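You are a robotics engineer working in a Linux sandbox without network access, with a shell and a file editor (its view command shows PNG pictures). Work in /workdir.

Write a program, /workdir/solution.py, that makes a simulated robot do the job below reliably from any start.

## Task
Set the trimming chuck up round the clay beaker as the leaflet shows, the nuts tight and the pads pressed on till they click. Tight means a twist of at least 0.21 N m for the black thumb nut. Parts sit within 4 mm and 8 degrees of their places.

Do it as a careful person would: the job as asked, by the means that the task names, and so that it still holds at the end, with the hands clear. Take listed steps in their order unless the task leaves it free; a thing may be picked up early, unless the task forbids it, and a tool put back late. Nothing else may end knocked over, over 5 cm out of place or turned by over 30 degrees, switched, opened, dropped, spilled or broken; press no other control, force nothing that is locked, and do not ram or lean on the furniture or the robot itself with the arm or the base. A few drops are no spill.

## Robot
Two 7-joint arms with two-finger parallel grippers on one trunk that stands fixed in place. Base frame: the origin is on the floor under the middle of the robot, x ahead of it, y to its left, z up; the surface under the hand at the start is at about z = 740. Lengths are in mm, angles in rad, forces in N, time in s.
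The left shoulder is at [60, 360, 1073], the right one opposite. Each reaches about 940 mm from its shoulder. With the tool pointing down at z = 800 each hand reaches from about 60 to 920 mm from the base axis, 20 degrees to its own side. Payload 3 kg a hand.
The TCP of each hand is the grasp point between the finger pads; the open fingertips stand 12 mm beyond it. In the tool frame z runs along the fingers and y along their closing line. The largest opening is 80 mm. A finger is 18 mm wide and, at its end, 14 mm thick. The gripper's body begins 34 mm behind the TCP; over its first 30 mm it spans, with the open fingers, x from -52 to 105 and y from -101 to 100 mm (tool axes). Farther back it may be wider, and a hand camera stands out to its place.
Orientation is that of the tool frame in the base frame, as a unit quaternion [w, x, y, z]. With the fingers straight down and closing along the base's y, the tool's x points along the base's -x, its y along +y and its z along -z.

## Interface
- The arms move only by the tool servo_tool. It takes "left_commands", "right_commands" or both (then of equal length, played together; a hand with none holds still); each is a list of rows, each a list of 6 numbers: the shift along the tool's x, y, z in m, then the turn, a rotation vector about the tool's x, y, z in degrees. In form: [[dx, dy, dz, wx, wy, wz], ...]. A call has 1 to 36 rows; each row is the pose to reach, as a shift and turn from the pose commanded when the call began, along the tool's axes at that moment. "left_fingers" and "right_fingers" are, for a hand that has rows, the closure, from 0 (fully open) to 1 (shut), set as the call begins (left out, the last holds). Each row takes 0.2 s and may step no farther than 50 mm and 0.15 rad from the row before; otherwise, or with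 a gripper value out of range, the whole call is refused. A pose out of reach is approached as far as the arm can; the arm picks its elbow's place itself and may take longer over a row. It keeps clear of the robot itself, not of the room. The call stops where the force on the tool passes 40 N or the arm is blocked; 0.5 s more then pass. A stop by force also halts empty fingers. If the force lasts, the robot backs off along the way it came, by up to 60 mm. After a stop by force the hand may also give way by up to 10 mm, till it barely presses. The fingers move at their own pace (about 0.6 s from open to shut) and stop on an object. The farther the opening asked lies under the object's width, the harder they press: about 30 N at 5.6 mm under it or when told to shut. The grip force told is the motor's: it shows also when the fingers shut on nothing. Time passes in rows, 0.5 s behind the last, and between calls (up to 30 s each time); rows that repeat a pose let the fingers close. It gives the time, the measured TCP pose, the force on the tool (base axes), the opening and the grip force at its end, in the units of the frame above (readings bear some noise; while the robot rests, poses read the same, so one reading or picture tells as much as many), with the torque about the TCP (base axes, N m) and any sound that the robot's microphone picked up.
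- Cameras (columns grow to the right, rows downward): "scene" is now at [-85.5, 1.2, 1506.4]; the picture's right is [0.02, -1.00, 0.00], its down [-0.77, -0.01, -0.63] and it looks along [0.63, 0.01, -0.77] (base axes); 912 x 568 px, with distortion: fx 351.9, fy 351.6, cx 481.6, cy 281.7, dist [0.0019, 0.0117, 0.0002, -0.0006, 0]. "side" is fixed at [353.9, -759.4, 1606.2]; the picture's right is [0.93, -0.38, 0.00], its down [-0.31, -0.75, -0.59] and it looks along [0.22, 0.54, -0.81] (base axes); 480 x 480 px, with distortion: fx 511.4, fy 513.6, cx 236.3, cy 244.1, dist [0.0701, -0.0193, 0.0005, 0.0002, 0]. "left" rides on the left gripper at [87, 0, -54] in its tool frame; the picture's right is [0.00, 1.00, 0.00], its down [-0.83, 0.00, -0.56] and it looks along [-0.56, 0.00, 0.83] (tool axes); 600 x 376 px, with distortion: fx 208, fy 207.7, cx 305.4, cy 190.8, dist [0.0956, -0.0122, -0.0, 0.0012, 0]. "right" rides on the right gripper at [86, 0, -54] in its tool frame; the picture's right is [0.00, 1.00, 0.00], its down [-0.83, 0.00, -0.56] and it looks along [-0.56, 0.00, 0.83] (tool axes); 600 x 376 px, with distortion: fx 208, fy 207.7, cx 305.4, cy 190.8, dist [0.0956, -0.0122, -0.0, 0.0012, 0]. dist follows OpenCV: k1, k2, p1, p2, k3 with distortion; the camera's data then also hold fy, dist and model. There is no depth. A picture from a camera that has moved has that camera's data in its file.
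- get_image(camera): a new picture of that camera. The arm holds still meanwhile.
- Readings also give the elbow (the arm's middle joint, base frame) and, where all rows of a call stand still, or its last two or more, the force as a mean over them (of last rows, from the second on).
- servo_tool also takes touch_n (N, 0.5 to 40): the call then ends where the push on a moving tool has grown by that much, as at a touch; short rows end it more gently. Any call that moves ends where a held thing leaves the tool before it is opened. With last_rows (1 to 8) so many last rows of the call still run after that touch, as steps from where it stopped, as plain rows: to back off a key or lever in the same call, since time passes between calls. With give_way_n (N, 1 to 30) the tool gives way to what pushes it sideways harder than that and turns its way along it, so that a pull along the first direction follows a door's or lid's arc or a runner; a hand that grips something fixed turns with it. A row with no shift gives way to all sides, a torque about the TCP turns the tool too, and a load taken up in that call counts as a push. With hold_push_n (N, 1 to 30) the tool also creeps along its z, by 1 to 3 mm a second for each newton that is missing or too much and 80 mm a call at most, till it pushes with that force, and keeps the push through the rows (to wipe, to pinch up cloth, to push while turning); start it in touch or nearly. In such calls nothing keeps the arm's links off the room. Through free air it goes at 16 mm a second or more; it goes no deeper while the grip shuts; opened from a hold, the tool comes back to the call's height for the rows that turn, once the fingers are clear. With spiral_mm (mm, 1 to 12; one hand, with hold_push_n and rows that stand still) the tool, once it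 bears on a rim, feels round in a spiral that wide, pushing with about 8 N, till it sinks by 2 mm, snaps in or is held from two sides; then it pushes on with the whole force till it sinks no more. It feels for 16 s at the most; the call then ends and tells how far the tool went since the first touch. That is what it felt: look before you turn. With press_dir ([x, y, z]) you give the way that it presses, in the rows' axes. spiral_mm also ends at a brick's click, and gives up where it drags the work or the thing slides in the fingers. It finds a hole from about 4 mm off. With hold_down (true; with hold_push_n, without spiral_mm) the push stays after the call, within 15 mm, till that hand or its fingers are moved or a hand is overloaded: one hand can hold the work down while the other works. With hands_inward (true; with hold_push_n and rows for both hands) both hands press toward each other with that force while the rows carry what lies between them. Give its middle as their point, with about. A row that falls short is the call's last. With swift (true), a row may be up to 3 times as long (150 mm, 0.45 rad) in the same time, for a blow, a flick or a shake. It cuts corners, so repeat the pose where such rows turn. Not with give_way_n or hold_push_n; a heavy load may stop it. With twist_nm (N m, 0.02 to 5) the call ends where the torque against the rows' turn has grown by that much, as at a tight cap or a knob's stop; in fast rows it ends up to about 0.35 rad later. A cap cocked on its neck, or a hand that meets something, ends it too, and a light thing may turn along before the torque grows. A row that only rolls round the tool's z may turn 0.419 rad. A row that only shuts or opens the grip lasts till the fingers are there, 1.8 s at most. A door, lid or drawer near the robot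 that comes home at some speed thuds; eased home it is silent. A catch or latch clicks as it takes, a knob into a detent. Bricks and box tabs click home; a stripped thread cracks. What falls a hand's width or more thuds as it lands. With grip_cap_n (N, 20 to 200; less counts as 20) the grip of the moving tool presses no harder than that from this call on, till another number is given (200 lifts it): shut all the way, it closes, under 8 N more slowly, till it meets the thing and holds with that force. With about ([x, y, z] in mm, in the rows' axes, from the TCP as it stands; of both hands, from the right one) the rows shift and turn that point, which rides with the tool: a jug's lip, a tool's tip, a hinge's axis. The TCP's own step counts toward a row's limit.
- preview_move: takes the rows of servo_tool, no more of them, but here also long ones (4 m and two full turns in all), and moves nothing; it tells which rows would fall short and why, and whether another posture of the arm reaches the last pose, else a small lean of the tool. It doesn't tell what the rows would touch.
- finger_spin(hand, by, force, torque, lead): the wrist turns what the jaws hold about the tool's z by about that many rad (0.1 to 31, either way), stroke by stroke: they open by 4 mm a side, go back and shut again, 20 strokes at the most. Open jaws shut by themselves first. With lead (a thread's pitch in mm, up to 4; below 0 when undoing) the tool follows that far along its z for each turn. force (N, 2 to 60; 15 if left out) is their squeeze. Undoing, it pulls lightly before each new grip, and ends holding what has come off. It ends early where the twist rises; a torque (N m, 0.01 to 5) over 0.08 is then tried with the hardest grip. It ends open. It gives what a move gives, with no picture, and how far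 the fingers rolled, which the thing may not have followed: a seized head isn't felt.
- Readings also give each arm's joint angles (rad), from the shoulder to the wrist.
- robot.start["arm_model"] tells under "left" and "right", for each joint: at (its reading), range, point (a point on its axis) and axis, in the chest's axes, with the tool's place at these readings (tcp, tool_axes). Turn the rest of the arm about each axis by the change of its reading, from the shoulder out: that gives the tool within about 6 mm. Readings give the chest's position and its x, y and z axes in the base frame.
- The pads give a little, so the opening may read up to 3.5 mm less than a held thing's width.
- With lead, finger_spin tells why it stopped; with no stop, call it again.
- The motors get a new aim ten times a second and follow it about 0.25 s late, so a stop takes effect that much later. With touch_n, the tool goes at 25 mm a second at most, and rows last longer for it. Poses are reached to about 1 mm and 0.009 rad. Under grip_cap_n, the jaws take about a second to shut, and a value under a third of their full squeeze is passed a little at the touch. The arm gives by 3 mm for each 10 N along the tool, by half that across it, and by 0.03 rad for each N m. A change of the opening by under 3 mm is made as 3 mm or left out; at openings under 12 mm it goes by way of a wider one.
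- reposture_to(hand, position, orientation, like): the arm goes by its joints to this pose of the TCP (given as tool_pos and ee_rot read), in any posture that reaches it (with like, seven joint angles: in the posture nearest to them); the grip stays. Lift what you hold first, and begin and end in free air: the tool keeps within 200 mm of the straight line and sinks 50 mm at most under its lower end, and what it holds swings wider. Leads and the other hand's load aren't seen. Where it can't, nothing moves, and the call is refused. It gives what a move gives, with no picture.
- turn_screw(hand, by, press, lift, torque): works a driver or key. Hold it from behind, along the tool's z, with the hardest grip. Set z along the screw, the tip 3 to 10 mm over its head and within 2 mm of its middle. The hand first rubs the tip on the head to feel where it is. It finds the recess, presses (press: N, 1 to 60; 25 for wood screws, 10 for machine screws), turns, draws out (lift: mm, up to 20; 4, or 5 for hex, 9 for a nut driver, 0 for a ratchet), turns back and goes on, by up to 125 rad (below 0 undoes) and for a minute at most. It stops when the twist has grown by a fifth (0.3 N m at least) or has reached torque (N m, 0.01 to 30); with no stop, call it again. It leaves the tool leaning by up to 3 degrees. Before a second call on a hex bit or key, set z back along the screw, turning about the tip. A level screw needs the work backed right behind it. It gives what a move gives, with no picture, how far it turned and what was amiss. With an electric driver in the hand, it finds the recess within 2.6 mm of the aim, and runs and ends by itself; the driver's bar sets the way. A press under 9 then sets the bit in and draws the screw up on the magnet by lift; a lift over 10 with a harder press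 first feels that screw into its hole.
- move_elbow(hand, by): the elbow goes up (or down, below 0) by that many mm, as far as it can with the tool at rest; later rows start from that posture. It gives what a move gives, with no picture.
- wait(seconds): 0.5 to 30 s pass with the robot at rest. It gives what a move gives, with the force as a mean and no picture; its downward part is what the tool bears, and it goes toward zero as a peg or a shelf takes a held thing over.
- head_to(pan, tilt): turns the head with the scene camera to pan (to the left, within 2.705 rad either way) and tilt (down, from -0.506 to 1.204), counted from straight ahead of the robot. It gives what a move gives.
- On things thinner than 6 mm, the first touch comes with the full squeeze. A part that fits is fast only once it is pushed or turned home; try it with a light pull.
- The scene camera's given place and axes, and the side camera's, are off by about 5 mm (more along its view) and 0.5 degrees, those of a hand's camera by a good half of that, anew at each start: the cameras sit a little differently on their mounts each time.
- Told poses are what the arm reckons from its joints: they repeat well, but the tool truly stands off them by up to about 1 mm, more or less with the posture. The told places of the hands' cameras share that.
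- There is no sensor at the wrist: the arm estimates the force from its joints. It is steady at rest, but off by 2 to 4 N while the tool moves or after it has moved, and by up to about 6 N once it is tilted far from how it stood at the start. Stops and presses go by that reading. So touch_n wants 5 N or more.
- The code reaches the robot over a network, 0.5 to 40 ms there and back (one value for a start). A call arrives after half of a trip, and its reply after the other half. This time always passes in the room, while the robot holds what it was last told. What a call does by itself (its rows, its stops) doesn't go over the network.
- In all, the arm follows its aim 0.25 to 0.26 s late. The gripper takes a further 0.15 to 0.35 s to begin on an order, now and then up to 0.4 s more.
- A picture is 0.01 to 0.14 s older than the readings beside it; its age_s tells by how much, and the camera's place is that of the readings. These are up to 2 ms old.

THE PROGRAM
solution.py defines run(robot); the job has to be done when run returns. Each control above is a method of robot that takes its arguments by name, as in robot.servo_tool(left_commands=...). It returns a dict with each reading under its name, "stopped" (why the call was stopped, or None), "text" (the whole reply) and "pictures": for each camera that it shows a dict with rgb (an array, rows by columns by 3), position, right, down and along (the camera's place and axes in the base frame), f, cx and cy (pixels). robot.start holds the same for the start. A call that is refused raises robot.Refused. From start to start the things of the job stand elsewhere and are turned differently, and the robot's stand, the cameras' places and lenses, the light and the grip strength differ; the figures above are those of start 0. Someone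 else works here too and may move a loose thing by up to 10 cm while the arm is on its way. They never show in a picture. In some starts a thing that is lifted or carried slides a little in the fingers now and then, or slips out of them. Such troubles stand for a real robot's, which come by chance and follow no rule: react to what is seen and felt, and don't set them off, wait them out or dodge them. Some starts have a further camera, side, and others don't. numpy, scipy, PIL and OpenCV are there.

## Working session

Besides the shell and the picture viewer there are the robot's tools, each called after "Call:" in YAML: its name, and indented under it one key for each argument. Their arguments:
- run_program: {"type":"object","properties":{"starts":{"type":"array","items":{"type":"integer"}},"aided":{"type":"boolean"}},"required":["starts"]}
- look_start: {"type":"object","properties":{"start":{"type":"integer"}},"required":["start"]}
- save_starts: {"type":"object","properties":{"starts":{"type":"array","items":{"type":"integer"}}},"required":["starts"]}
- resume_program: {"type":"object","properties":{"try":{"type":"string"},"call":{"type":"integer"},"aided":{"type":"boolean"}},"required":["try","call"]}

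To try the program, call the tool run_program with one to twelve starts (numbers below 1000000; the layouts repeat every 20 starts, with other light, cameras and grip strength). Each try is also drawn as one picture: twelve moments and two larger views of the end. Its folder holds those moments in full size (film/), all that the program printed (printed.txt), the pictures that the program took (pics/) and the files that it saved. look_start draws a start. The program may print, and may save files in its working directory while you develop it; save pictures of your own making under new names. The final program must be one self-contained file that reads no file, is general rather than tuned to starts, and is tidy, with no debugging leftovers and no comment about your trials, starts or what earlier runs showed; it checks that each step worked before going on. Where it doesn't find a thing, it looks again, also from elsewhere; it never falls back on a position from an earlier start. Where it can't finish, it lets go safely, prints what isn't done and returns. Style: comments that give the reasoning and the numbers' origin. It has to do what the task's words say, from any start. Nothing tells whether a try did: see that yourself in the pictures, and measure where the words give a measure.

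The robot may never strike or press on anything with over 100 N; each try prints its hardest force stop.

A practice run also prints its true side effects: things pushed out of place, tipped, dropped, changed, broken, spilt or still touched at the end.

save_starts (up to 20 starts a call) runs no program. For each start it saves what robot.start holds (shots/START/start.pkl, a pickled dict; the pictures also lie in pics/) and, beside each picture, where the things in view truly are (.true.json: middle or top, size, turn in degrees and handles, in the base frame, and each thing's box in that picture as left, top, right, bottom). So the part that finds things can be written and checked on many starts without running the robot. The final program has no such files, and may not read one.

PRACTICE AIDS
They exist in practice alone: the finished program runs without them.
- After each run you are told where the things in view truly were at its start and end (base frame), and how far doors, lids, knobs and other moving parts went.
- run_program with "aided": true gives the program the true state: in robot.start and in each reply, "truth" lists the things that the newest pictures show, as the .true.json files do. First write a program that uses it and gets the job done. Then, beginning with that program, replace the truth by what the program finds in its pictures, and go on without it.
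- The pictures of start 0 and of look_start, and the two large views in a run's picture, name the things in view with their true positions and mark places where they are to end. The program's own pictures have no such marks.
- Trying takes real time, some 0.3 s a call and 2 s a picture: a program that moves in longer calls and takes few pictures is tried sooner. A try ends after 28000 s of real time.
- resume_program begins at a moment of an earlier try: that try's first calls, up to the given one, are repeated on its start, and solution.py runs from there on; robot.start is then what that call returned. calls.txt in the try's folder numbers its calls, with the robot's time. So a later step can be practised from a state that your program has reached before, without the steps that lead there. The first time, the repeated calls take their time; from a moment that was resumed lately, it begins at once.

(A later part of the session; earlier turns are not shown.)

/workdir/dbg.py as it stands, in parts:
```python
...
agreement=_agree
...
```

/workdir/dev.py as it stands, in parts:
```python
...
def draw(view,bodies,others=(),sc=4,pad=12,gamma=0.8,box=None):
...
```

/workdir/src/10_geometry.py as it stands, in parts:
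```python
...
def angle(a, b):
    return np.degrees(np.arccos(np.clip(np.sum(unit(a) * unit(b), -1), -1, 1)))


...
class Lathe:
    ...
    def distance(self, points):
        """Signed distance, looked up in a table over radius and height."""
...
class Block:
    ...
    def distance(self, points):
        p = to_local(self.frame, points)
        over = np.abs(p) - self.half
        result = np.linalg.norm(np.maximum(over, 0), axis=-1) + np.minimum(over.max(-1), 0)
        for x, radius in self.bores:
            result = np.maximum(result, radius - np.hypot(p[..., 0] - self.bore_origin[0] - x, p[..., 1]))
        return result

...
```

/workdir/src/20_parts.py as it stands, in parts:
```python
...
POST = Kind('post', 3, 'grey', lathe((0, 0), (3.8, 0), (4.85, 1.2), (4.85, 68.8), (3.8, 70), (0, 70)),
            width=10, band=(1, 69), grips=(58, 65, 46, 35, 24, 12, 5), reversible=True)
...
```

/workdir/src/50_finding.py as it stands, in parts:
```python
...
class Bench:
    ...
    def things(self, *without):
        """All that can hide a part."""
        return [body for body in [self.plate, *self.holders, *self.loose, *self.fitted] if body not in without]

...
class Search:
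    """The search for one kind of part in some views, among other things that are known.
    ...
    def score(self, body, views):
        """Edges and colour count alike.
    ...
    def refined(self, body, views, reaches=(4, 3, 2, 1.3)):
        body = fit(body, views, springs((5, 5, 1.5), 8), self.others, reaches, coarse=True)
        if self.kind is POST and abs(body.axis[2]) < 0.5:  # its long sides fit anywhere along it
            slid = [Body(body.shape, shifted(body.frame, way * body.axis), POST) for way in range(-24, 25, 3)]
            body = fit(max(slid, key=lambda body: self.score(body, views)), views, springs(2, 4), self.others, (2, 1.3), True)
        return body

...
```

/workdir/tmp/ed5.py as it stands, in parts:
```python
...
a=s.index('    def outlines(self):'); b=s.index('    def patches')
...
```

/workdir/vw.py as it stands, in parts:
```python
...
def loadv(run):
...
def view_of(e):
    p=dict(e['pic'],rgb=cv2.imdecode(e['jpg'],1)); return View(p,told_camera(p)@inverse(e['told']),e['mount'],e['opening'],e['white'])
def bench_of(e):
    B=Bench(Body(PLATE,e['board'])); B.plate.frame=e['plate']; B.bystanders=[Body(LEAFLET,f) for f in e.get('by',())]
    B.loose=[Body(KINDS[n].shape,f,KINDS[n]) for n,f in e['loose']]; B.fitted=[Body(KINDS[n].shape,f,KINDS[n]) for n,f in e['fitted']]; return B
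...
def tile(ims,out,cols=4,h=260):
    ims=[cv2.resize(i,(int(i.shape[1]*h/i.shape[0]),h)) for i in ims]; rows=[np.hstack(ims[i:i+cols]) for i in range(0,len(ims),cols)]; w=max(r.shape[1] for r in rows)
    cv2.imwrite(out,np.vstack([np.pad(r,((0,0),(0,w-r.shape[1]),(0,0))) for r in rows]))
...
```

```bash
cd /workdir && cat > tmp/p7.py <<'E'
from vw import *
V=loadv('027_start100'); ims=[]
ns=[n for n in V if 1368<n<=1383]; print(ns)
for n in ns:
    e=V[n]; v=view_of(e); B=bench_of(e)
    b=min(B.loose,key=lambda b:np.linalg.norm(b.middle-(545,-38,817))); o=B.things(b)
    S=Search(B,POST,[v],o,817); r=S.refined(b,[v])
    print(n,'score',S.score(r,[v]),'edges',agreement(r,[v],o,True),'room',[(x.kind and x.kind.name,round(x.distance(r.skin,8).min(),1)) for x in o if x.distance(r.skin,8).min()<2],r.middle,angle(r.axis,Z))
    ims.append(draw(v,[r],o,sc=-400,pad=30))
tile(ims,'tmp/a.png',4,400)
E
./py tmp/p7.py; echo == 107; grep -v "\. pic" runs/027_start107/log.txt | sed -n '/INJECT pad/,$p' | grep -v "w79\|w80" | tail -42 | cut -c1-200
```

```text
[1372, 1378, 1383]
1372 score 0.31009951794104174 edges 0.34509951794104177 room [(None, np.float64(1.0)), ('jaw', np.float64(-0.3))] [545.3  -37.83 817.38] 179.1537541517577
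1378 score 0.39833207048754127 edges 0.4333320704875413 room [(None, np.float64(1.2)), ('jaw', np.float64(-1.7))] [544.65 -36.42 817.57] 177.68207318003198
1383 score 0.3606360134133695 edges 0.3956360134133695 room [(None, np.float64(1.0)), ('jaw', np.float64(-0.8))] [544.63 -38.33 817.39] 178.8618903477601
== 107
1315    . servo r 5 t2252 [ 752.1 -467.   755.7] F [-1.1 -0.8  0.3] Tz-0.13 w34.9 y-89.68 {'touch_n': 9} 
1316    . servo r 2 t2253 [ 752.1 -467.1  755.9] F [-1.4 -1.  -0.1] Tz-0.15 w34.9 y-89.63  
1317    . servo r 1 t2254 [ 752.  -467.1  755.9] F [-0.6 -1.1  0. ] Tz-0.13 w20.0 y-90.14 {'grip_cap_n': 200, 'right_fingers': 1.0} 
1318    . servo r 5 t2256 [ 751.9 -466.8  782.4] F [-1.5 -1.1 -1.1] Tz-0.35 w20.0 y-90.14  
1318   > put right pad@[694.8 -38.  836.6] 
1319    . servo r 6 t2258 [ 751.9 -467.3  911.8] F [-1.1 -1.2 -0.3] Tz-0.39 w19.8 y-89.74  
1320    . servo r 18 t2262 [ 723.  -234.3  912.6] F [-0.4 -1.4 -0.8] Tz-0.26 w19.8 y35.24  
1321    . servo r 15 t2266 [697.6 -42.2 912.9] F [-1.2 -0.5  0.2] Tz-0.37 w19.8 y-227.08  
1322    . servo r 3 t2267 [698.9 -41.9 886. ] F [-2.   0.1  0.7] Tz-0.39 w19.8 y-226.48  
1323    . servo r 1 t2267 [698.8 -41.7 886.2] F [-2.   0.1  0.5] Tz-0.38 w19.8 y-226.45  
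1324    chuck plate [-0.2 -0.1  0.2 -0.   0.  -0.3] a0.64 post [ 0.4  0.   0.1 -0.3  0.6 -0.3] a0.47
1324    hold [-0.1 -0.  -0.1  0.   0.1 -0. ] a0.60 
1325    . servo r 2 t2269 [698.8 -41.7 874.2] F [-1.6 -0.4  0. ] Tz-0.27 w21.4 y-227.46  
1326    . servo r 1 t2269 [698.5 -41.7 874.2] F [-1.6 -0.4  0.1] Tz-0.26 w22.1 y-227.46  
1327    chuck plate [ 0.2 -0.1  0.2 -0.   0.  -0.2] a0.60 post [ 0.1 -0.   0.2 -0.3  0.2 -0.2] a0.55
1327    hold [-0.  -0.1  0.   0.   0.1 -0. ] a0.57 
1328    . servo r 2 t2271 [699.4 -41.7 874.2] F [-1.4 -0.1  0.8] Tz-0.28 w22.1 y-227.41  
1329    . servo r 16 t2274 [700.1 -41.5 855.6] F [-1.1 -1.1  6.2] Tz-0.11 w22.1 y-227.45 {'hold_push_n': 7} 
1330    . servo r 1 t2276 [700.2 -41.5 855.9] F [-1.1 -0.3  0.3] Tz-0.10 w31.1 y-227.39 {'right_fingers': 0.61} 
1331    . servo r 6 t2278 [699.1 -41.1 882.5] F [-0.2  0.4  0.4] Tz-0.02 w31.1 y-227.39  
1331   > confirm right pad@[695.8 -37.7 836.9]
1332    . servo r 2 t2279 [699.1 -41.1 882.7] F [-0.2  0.4  0.3] Tz-0.04 w48.1 y-227.39 {'right_fingers': 0.4} 
1333    chuck plate [-0.1 -0.1 -0.1  0.  -0.   0.5] a0.54
1333    = pad[695.2 -38.  849.9] t0 0.65@837 0.25@840 0.24@843 0.16@847
1333   = pad[695.2 -38.  849.9] t0
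1333  > press_pad pad[695.2 -38.  849.9] t0
1334   . servo r 1 t2280 [698.8 -41.5 901.9] F [-1.3 -0.4 -1.8] Tz-0.25 w48.1 y-227.52  
1335   . servo r 7 t2282 [695.4 -37.8 903.3] F [-1.3  0.8 -0.9] Tz0.17 w0.0 y-239.84 {'right_fingers': 1.0} 
1336   . servo r 1 t2283 [695.5 -37.9 894.6] F [-1.   1.5  0.4] Tz0.12 w0.0 y-239.75  
1337   . servo r 3 t2284 [695.9 -38.2 878.6] F [-0.6  0.6  0.5] Tz0.09 w0.0 y-240.26  
1338   . servo r 2 t2285 [695.  -38.2 877.4] F [0.  1.4 0.2] Tz0.08 w0.0 y-240.26  
1339   . servo r 15 t2289 [696.3 -37.  874.3] F [-3.2  0.3 14.4] Tz0.05 w0.0 y-240.26 {'hold_push_n': 14} ['heard: snap']
1340   . servo r 5 t2290 [694.6 -37.8 890.8] F [-0.9  1.  -1.8] Tz-0.05 w0.0 y-240.26  
1341   . servo r 2 t2291 [694.6 -37.7 899.9] F [-0.9  0.2 -2.5] Tz-0.12 w0.0 y-240.26  
1341   = True
1341  > press_pad pad[695.2 -38.  849.9] t0
1341   = True
1341 > fit_pad post[ 693.  -112.5  816.8] t0 post@[ 693.  -112.5  781.8]
1341  > move_toward pad@[ 693.2 -112.5  836.8]
1341   !! Unfinished('the pad can not be gripped where it lies')
1341  !! Unfinished('the pad can not be gripped where it lies')
1342 . servo r 17 t2298 [ 382.2 -581.1 1049.5] F [-1.3  1.9 -1.3] Tz0.02 w0.0 y0.23  
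```

View /workdir/tmp/a.png

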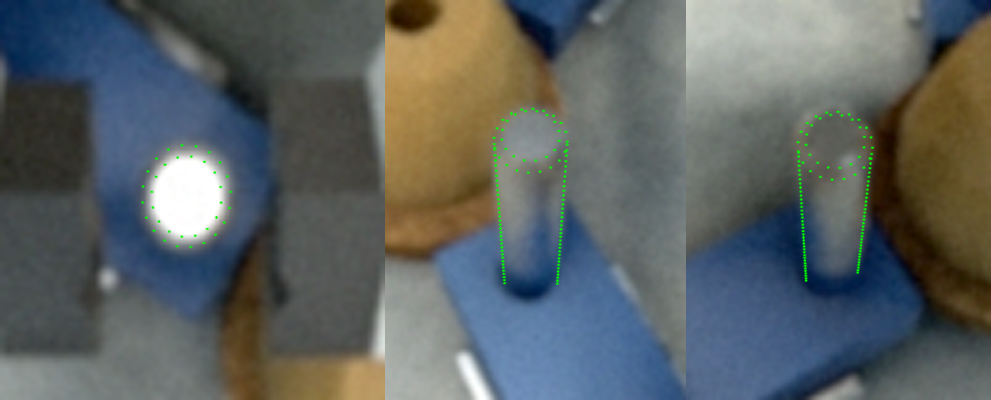

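```bash
cd /workdir && echo == 107; grep -v "\. pic\|\. servo.*[^]]  *$\|\. move\|chuck plate" runs/027_start107/log.txt | sed -n '/INJECT pad/,$p' | grep -v "fingers': [0-9.]*} $" | head -42 | cut -c1-200; echo == 113; tail -40 runs/027_start113/log.txt | grep -v "\. pic" | cut -c1-200
```

```text
== 107
1163    INJECT pad d3 [ 739.9 -109.6  894.8]
1165    . wait r 0 t2020 [756.  -75.9 893.5] F [-2.  -1.2 -0.7] Tz0.04 w30.6 y-241.44 {'seconds': 1.0} 
1168   > confirm right pad@[756.5 -76.4 837.7]
1170    > inspect pad[756.9 -77.2 849.8] t0 pad[756.5 -75.2 853.4] t0 pad[757.1 -76.7 856.7] t0 pad[757.6 -78.4 860. ] t1 pad[756.8 -75.9 863.9] t1 pad[756.8 -75.7 867.4] t1 pad[758.2 -76.7 859.6] t11
1176     = 0.33 pad[756.9 -77.2 849.8] t0 0.31@837 0.27@840 0.26@844 0.26@847
1176    !! Mishap('the pad is not plainly in its place')
1176   !! Mishap('the pad is not plainly in its place')
1176  > take_stock
1193   > inspect pad[796.5 -89.6 834.1] t23
1201    = 0.14 pad[796.5 -89.6 834.1] t23
1212   > inspect pad[792.8   8.6 797.2] t13
1220    = 0.06 pad[792.8   8.6 797.2] t13
1234   > inspect pad[951.7 525.7 750.8] t93
1234    !! Mishap('the pad is out of reach')
1234   !! Mishap('the pad is out of reach')
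1234  > take_stock
1234  > move_toward pad@[756.7 -76.7 836.7]
1234   > take right pad at [ 639.8 -284.   765.1] cost 0.8 lean 0 b 0 open 35 to [756.7 -76.7 836.7]
1238    last look 0.77 pad[ 640.1 -283.9  765.1] t0
1243   > put right pad@[756.7 -76.7 836.7] 
1248    hold [-0.6  0.1 -0.1 -0.1  0.3 -0. ] a0.54 truth [-0.2  0.1  0.3] tilt 0.2/2
1251    . servo r 2 t2151 [758.9 -74.7 877.6] F [ 0.2  2.5 -1.2] Tz0.19 w22.7 y13.21  ['stopped in row 2 (right hand): the force on the tool passed its limit at 40 N (the readings are from after the s
1251    !! Mishap('stopped in row 2 (right hand): the force on the tool passed its limit at 40 N (the readings are from after the stop); the commanded pose is now the measured one')
1251   !! Mishap('stopped in row 2 (right hand): the force on the tool passed its limit at 40 N (the readings are from after the stop); the commanded pose is now the measured one')
1251  > lay_down right pad at [758.7 -74.7 872.7] cost 1.0 lean 0 b 0 open 22.7 to [570.  125.3 752. ]
1251   > put right pad@[570.  125.3 752. ] 
1256    hold [-0.7  0.1 -0.5 -0.1  1.6  0. ] a0.55 truth [ 0.8 -0.2 -0.8] tilt 1.4/1
1259    hold [ 0.1 -0.   0.  -0.1  0.7  0. ] a0.60 truth [ 0.5 -0.5 -1.2] tilt 0.9/1
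1263   > inspect pad[570.  125.3 765. ] t0
1272    = 0.79 pad[570.5 125.5 765.1] t0
1272  > take_stock
1272  > move_toward pad@[756.  -76.6 836.4]
1272   > take right pad at [570.5 125.5 765.1] cost 1.5 lean 0 b 0 open 35 to [756.  -76.6 836.4]
1280    last look 0.76 pad[570.2 125.5 765.1] t0
1285   > put right pad@[756.  -76.6 836.4] 
1290    hold [-0.6 -0.  -0.2 -0.   1.8 -0. ] a0.55 truth [ 0.5  0.1 -0.7] tilt 1.7/1
1293    hold [-0.5 -0.   0.5 -0.   0.9  0. ] a0.62 truth [ 0.5  0.9 -0.6] tilt 1.2/0
1298   > confirm right pad@[757.2 -77.3 836.7]
1300    = pad[757.4 -75.8 849.5] t0 0.63@836 0.50@839 0.27@844 0.23@847
1300   = pad[757.4 -75.8 849.5] t0
1300  > press_pad pad[757.4 -75.8 849.5] t0
1306   . servo r 15 t2236 [760.3 -73.9 874.2] F [-2.9 -0.1 20.1] Tz0.11 w0.0 y-270.00 {'hold_push_n': 20} ['heard: snap']
== 113
1096    . move_ r 0 t1805 [ 380.4 -580.1 1049.9] F [ 0.3 -0.3  2.6] Tz-0.01 w18.0 y0.34 {'hand': 'right', 'by': 200} 
1097    . servo l 13 t1809 [550.8 124.7 871.5] F [-0.9  0.4  0.6] Tz-0.05 w79.9 y-60.00 {'left_fingers': 0.0} 
1098    . servo l 3 t1810 [550.4 124.9 843. ] F [-0.2 -1.   1.7] Tz0.00 w79.9 y-60.00  
1099    . servo l 2 t1811 [550.5 125.  843.1] F [-0.1 -0.9  1.6] Tz0.00 w79.9 y-60.00  
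1101    . servo l 12 t1814 [550.6 125.3 842.3] F [ 0.2 -0.5  0.3] Tz0.00 w79.9 y-149.87 {'left_fingers': 0.0} 
1102    . servo l 2 t1815 [550.6 125.1 842.6] F [ 0.1 -0.5  0.2] Tz-0.02 w79.9 y-149.73  
1103    = 0.58 post[551.8 124.8 756.8] t90
1103 > move_toward post@[ 594.2 -112.6  781.6]
1103  > take left post at [551.8 124.8 756.8] cost 2.3 lean 30 b 60 open 22 to [520.1 107.5 756.8]
1104   . servo l 8 t1823 [583.5 124.1 806.1] F [-1.8 -1.  -0.1] Tz-0.03 w21.8 y-180.05 {'left_fingers': 0.72} 
1105   . move_ l 0 t1824 [582.8 123.7 806.1] F [-0.2 -1.1 -1.3] Tz-0.02 w21.8 y-179.94 {'hand': 'left', 'by': 200} 
1106   . servo l 2 t1825 [584.  125.8 785.4] F [-1.3 -1.7  0.7] Tz-0.12 w21.8 y-179.97  
1107   . servo l 2 t1826 [583.9 125.8 785.4] F [-1.3 -1.7  0.7] Tz-0.12 w21.8 y-179.94  
1108   last look 0.64 post[551.8 124.8 756.9] t90
1109   . servo l 2 t1827 [583.6 124.7 780.2] F [ 0.2 -1.4 -0.6] Tz-0.11 w21.8 y-179.87  
1110   . servo l 3 t1828 [583.2 123.9 767.6] F [-0.5 -0.5  1.2] Tz-0.01 w21.8 y-180.55 {'touch_n': 9} 
1111   . servo l 2 t1829 [583.3 125.1 768.7] F [-1.  -0.6 -0.2] Tz-0.07 w21.8 y-179.97  
1112   . servo l 1 t1830 [583.9 125.1 768.4] F [-0.7 -0.1 -0.4] Tz-0.03 w8.8 y-179.97 {'grip_cap_n': 200, 'left_fingers': 1.0} 
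1113   . servo l 5 t1831 [584.1 124.9 795.3] F [-0.5 -1.2 -2.9] Tz0.02 w8.8 y-179.97  
1113  > lay_down left post at [551.8 124.8 756.9] cost 2.3 lean 30 b 60 open 22 to [520.1 107.5 756.8]
1113   > put left post@[520.1 107.5 756.8] 
1114    . servo l 1 t1832 [584.3 125.2 802.8] F [-1.7 -1.6 -2.7] Tz-0.07 w8.8 y-179.97  
1115    . servo l 6 t1834 [578.7 141.  804.5] F [-0.8 -1.9 -0.5] Tz0.04 w8.8 y-150.21  
1116    . servo l 2 t1835 [577.4 141.5 784.5] F [-1.3 -0.7  0.1] Tz0.05 w8.8 y-149.68  
1117    . servo l 1 t1836 [577.2 141.3 784.5] F [-1.1 -0.8  0. ] Tz0.05 w8.8 y-149.67  
1118    chuck plate [-1.3 -1.6  0.8  0.1  0.  -0. ] a0.60
1119    . servo l 2 t1837 [577.  141.1 794.5] F [-1.4 -0.9 -1.4] Tz0.03 w8.8 y-149.68  
1120    . servo l 1 t1838 [577.1 140.9 794.3] F [-1.4 -0.9 -1.4] Tz0.03 w8.8 y-149.67  
1121    hold [ 5.5  0.1  3.7 -0.1 11.1 -0.1] a0.25 truth [ 3.2  1.8 -5.9] tilt 79.0/90
1122    . servo l 4 t1839 [578.6 140.8 775.2] F [-1.8 -2.8  0.6] Tz-0.03 w8.8 y-149.90  ['stopped in row 4 (left hand): the force on the tool passed its limit at 53 N (the readings are from after the 
1122    !! Mishap('stopped in row 4 (left hand): the force on the tool passed its limit at 53 N (the readings are from after the stop); the commanded pose is now the measured one')
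1122   !! Mishap('stopped in row 4 (left hand): the force on the tool passed its limit at 53 N (the readings are from after the stop); the commanded pose is now the measured one')
1122  !! Mishap('stopped in row 4 (left hand): the force on the tool passed its limit at 53 N (the readings are from after the stop); the commanded pose is now the measured one')
1123 . servo l 4 t1840 [578.1 140.4 794.9] F [-2.8 -1.1 -2.9] Tz0.02 w8.8 y-149.98  
1124 . servo l 4 t1842 [578.1 140.5 815.2] F [-1.9 -0.3 -2. ] Tz0.17 w8.8 y-149.98  
```

```bash
cd /workdir && echo == 112; sed -n '/> move_toward post/,$p' runs/027_start112/log.txt | grep "INJECT\|^ *[0-9]*   *!!\|> take .*post\|= [-0-9.]* post\|hold .*truth\|> set_aside\|snap" | uniq -f1 | cut -c1-150 | head -110
```

```text
== 112
 866  > take right post at [ 605.2 -270.4  787. ] cost 0.4 lean 0 b 0 open 22 to [557.8 -24.6 782.3]
 882   hold [ 0.1  0.1 -0.2 -0.1  0.2  0. ] a0.62 truth [ 0.1 -0.7 -0.3] tilt 0.1/0
 885   hold [ 0.  -0.  -0.1  0.  -0.   0. ] a0.62 truth [-0.  -0.2 -0.2] tilt 0.1/0
 891  > take right post at [ 605.  -325.5  787. ] cost 0.5 lean 0 b 0 open 22 to [493.5  10.9 782. ]
 906   hold [ 0.2  0.   0.  -0.   0.3  0. ] a0.68 truth [ 0.7 -0.5  0.1] tilt 0.3/0
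 909   hold [ 0.1  0.  -0.1  0.1 -0.2 -0. ] a0.64 truth [-0.  -0.5 -0.4] tilt 0.3/0
 915  > take right post at [ 605.2 -215.4  787. ] cost 4.2 lean 60 b 120 open 22 to [ 432.6 -255.4  767.4]
 944    = 0.59 post[ 460.5 -206.7  756.2] t90
 944  > take right post at [ 460.5 -206.7  756.2] cost 1.3 lean 10 b 80 open 22 to [ 419.8 -207.6  756.8]
 958    hold [-0.2 -0.1 -0.4 -0.  -0.3  0. ] a0.50 truth [-0.2 -0.2 -0.1] tilt 89.8/90
 961    hold [-0.1 -0.1  0.   0.  -0.2 -0.2] a0.42 truth [-0.  -0.   0.1] tilt 89.6/90
 971    = 0.55 post[ 450.  -223.9  755.9] t87
 971  > take right post at [ 450.  -223.9  755.9] cost 14.6 lean 37 b 50 open 22 to [493.8 -61.8 783. ]
 983   !! Slipped('the post slipped out of the fingers')
 983  !! Slipped('the post slipped out of the fingers')
1011   = 0.48 post[ 477.  -262.3  757.4] t89
1011  > take right post at [ 477.  -262.3  757.4] cost 15.2 lean 39 b 50 open 22 to [493.8 -61.8 783. ]
1023   !! Slipped('the post slipped out of the fingers')
1023  !! Slipped('the post slipped out of the fingers')
1050   = 0.53 post[ 479.6 -242.   757.2] t90
1050  > take right post at [ 479.6 -242.   757.2] cost 16.6 lean 40 b 50 open 22 to [493.8 -61.8 783. ]
1062   INJECT post d3 [499.7 -78.8 914. ]
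1075    = 0.36 post[494.6 -61.8 817.4] t0 0.11@782 0.10@786 0.05@789 0.09@793
1075   !! Mishap('the post is not plainly in its place')
1075  !! Mishap('the post is not plainly in its place')
1105   = 0.48 post[591.3 -35.4 803.5] t90
1105  > take right post at [591.3 -35.4 803.5] cost 3.3 lean 25 b 110 open 22 to [600.5 157.4 758.2]
1126    = 0.39 post[576.6 -34.5 804.9] t90
1126   !! Mishap('the fingers did not get round the post')
1126  !! Mishap('the fingers did not get round the post')
1126  > take right post at [576.6 -34.5 804.9] cost 2.8 lean 20 b 70 open 22 to [600.5 157.4 756.8]
1145    = 0.35 post[576.8 -33.2 802.3] t88
1145   !! Mishap('the fingers did not get round the post')
1145  !! Mishap('the fingers did not get round the post')
1145  > take right post at [576.8 -33.2 802.3] cost 3.5 lean 27 b 70 open 22 to [539.8 192.4 757. ]
1158    = 0.37 post[582.4 -34.4 804.1] t89
1158   !! Mishap('the post is not where it was')
1158  !! Mishap('the post is not where it was')
1158  > take right post at [582.4 -34.4 804.1] cost 2.5 lean 19 b 110 open 22 to [600.5 157.4 756.8]
1174    = 0.42 post[583.3 -34.3 804.4] t89
1194    = 0.38 post[582.9 -34.3 804. ] t90
1194   !! Mishap('the fingers did not get round the post')
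1194  !! Mishap('the fingers did not get round the post')
1194  > take right post at [582.9 -34.3 804. ] cost 2.7 lean 20 b 71 open 22 to [600.7 157.8 757.3]
1207    = 0.36 post[581.3 -33.4 803.4] t88
1225    = 0.07 post[581.3 -33.4 803.4] t88
1225   !! Mishap('the fingers did not get round the post')
1225  !! Mishap('the fingers did not get round the post')
1252   = 0.31 post[557.6 -89.8 786.6] t87
1282   = 0.41 post[465.2  29.7 788.7] t90
1309   = 0.44 post[560.2 -86.1 785.2] t87
1309  > take right post at [560.2 -86.1 785.2] cost 8.5 lean 57 b 30 open 22 to [495.1 -61.8 782.4]
1325   hold [ 0.2 -0.2  0.   0.1  0.4 -0.1] a0.48 truth [0.2 1.6 0.9] tilt 0.4/177
1331   hold [0. 0. 0. 0. 0. 0.] a0.32 truth [-0.1  1.7 -0.2] tilt 0.0/177
1337   hold [0. 0. 0. 0. 0. 0.] a0.26 truth [-0.1  2.1  0.5] tilt 0.1/177
1348   hold [0. 0. 0. 0. 0. 0.] a0.28 truth [ 0.3  1.5 -2.8] tilt 0.3/176
1351   hold [ 0.1  0.7 -0.2 -0.1  0.3  0.1] a0.45 truth [-0.5  1.4 -3. ] tilt 0.6/176
1359   hold [-0.1 -0.3 -0.3  0.1  0.  -0. ] a0.44 truth [-0.2  1.2 -6.3] tilt 0.2/178
1365   hold [0. 0. 0. 0. 0. 0.] a0.38 truth [-0.6  1.  -5.8] tilt 0.3/178
1371   hold [0. 0. 0. 0. 0. 0.] a0.35 truth [-0.3  0.7 -5.5] tilt 0.2/178
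1410   . servo r 15 t2480 [560.7 -22.4 874.5] F [-2.8 -1.4 20.4] Tz0.02 w0.0 y0.35 {'hold_push_n': 20} ['heard: snap']
1426    INJECT pad d33 [429.3 -70.8 894.1]
1439    !! Mishap('the pad is not plainly in its place')
1439   !! Mishap('the pad is not plainly in its place')
1453    hold [ 0.1 -0.1  0.1  0.   0.4 -0. ] a0.63 truth [-0.7 -1.1 -0.6] tilt 0.8/0
1456    hold [ 0.  0. -0. -0.  0.  0.] a0.64 truth [-0.5 -0.4  0.1] tilt 0.3/1
1467   . servo l 15 t2563 [495.5  10.  874.3] F [-0.9  0.1 16. ] Tz0.06 w0.0 y-0.11 {'hold_push_n': 14} ['heard: snap']
1514  > set_aside <bound method Place.holds of <<run_path>.Place object at 0x7
1542   > take right post at [494.7 -61.5 817. ] cost 3.8 lean 60 b 120 open 16 to [ 427.6 -255.4  767.5]
1560     hold [ 0.   0.1 -0.2  0.  -0.4  0. ] a0.80 truth [-0.5  0.5  0.1] tilt 90.0/90
1563     hold [ 0.1  0.  -0.  -0.   0.  -0. ] a0.81 truth [-0.5  0.4  0.4] tilt 90.0/90
1579     = 0.31 post[ 410.1 -225.1  767.5] t90
1611     = 0.50 post[ 409.3 -225.8  756.6] t90
1611   > take right post at [ 409.3 -225.8  756.6] cost 13.0 lean 50 b 40 open 22 to [494.2 -63.3 782.7]
1629    hold [ 0.1  0.2 -0.3 -0.1  0.2  0.1] a0.73 truth [-0.1 -0.2  0.6] tilt 0.3/179
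1632    hold [-0.  -0.  -0.1 -0.1 -0.   0. ] a0.77 truth [0.8 0.1 0.2] tilt 0.3/179
1653    INJECT pad d18 [538.1  42.2 903.9]
1667    !! Mishap('the pad is not plainly in its place')
1667   !! Mishap('the pad is not plainly in its place')
1772  > set_aside <bound method Place.holds of <<run_path>.Place object at 0x7
1799   > take right post at [495.1 -62.2 816.4] cost 3.7 lean 60 b 120 open 16 to [ 427.6 -255.4  767.5]
1817     hold [ 1.8  0.4  3.3 -0.1  4.8 -0.1] a0.80 truth [-0.6  0.3 -3.9] tilt 94.7/89
1820     hold [-0.3  0.  -0.3  0.  -0.5  0. ] a0.86 truth [-0.3  0.7 -3.1] tilt 89.4/84
1836     = 0.45 post[ 406.3 -226.1  755.6] t93
1836   > take right post at [ 406.3 -226.1  755.6] cost 1.3 lean 23 b 70 open 22 to [ 379.8 -242.6  756.8]
1854     hold [-0.  -0.3 -0.   0.  -0.6 -0.1] a0.47 truth [ 2.4  1.  -1.8] tilt 89.7/87
1857     hold [-0.1 -0.2  0.1  0.  -0.1 -0.1] a0.49 truth [ 3.2  1.4 -1.3] tilt 89.7/88
1871     = 0.33 post[ 410.1 -225.1  756.8] t90
1902     = 0.48 post[ 406.7 -225.5  754.7] t91
1902   > take right post at [ 406.7 -225.5  754.7] cost 0.4 lean 19 b 70 open 22 to [ 379.8 -242.6  756.8]
1919     hold [-0.2 -0.2 -0.4 -0.  -1.5  0.1] a0.55 truth [ 0.2  0.  -2.1] tilt 88.6/91
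1922     hold [ 0.1  0.2 -0.2  0.  -0.2 -0. ] a0.51 truth [ 0.8  0.  -1.6] tilt 89.6/92
1937     = 0.47 post[ 408.1 -224.6  754.3] t89
1937   > take left post at [ 408.1 -224.6  754.3] cost 1.6 lean 11 b 80 open 22 to [ 440.4 -207.6  756.8]
1950     hold [ 0.1 -0.1 -0.4  0.  -0.1 -0.2] a0.47 truth [-1.5  0.2 -2.4] tilt 89.8/91
1953     hold [ 0.   0.3 -0.7 -0.  -1.3  0.1] a0.41 truth [-1.1 -0.7 -0.9] tilt 88.8/91
1964     = 0.43 post[ 409.7 -224.8  754.4] t89
1964   > take left post at [ 409.7 -224.8  754.4] cost 1.6 lean 11 b 80 open 22 to [ 440.4 -207.6  756.8]
1977     hold [ 0.1 -0.  -0.3  0.   0.1 -0.1] a0.53 truth [-1.1 -0.1 -2.2] tilt 90.2/91
1980     hold [ 0.   0.3 -0.2 -0.  -0.5  0.1] a0.34 truth [-1.3 -0.3 -2.2] tilt 89.3/91
1990     = 0.32 post[ 410.1 -225.1  756.8] t90
2022     = 0.47 post[ 409.7 -224.   754.9] t89
2022   > take left post at [ 409.7 -224.   754.9] cost 1.6 lean 11 b 80 open 22 to [ 440.4 -207.6  756.8]
2035     hold [ 0.1 -0.  -0.8  0.  -1.3 -0.2] a0.53 truth [-1.   0.1 -1.3] tilt 88.5/91
2038     hold [ 0.1  0.2 -0.2 -0.  -0.1  0.1] a0.45 truth [-1.  -0.7 -0.8] tilt 90.0/89
2048     = 0.42 post[ 410.1 -225.1  756.8] t90
2080     = 0.47 post[ 410.8 -227.   755.5] t89
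2080   > take left post at [ 410.8 -227.   755.5] cost 13.0 lean 54 b 35 open 22 to [494.9 -62.5 782.2]
2103    hold [ 0.6 -0.4  0.1  0.4  1.2 -0.3] a0.38 truth [-1.   0.1 -0. ] tilt 1.3/178
2106    hold [ 0.1  0.  -0.2  0.2  0.4 -0.1] a0.78 truth [-1.   0.4 -0.3] tilt 0.5/179
```

```bash
cd /workdir && ls && wc -l src/*.py
```

```text
ba.py
build.py
col.py
collect.py
crops.py
data
dbg.py
dev.py
exp1.py
exp2.py
exp3.py
fit0.py
flip.py
keep
lib0.py
meas.py
mont.py
pics
py
rep.py
runs
shim.py
shots
shp.py
slip.py
solution.py
src
start0
t_cache.py
t_find.py
t_plan.py
t_plate.py
tmp
vw.py
   269 src/10_geometry.py
   121 src/20_parts.py
   261 src/30_vision.py
   182 src/40_arm.py
   337 src/50_finding.py
   284 src/60_planning.py
   142 src/70_looking.py
   412 src/80_job.py
  2008 total
```

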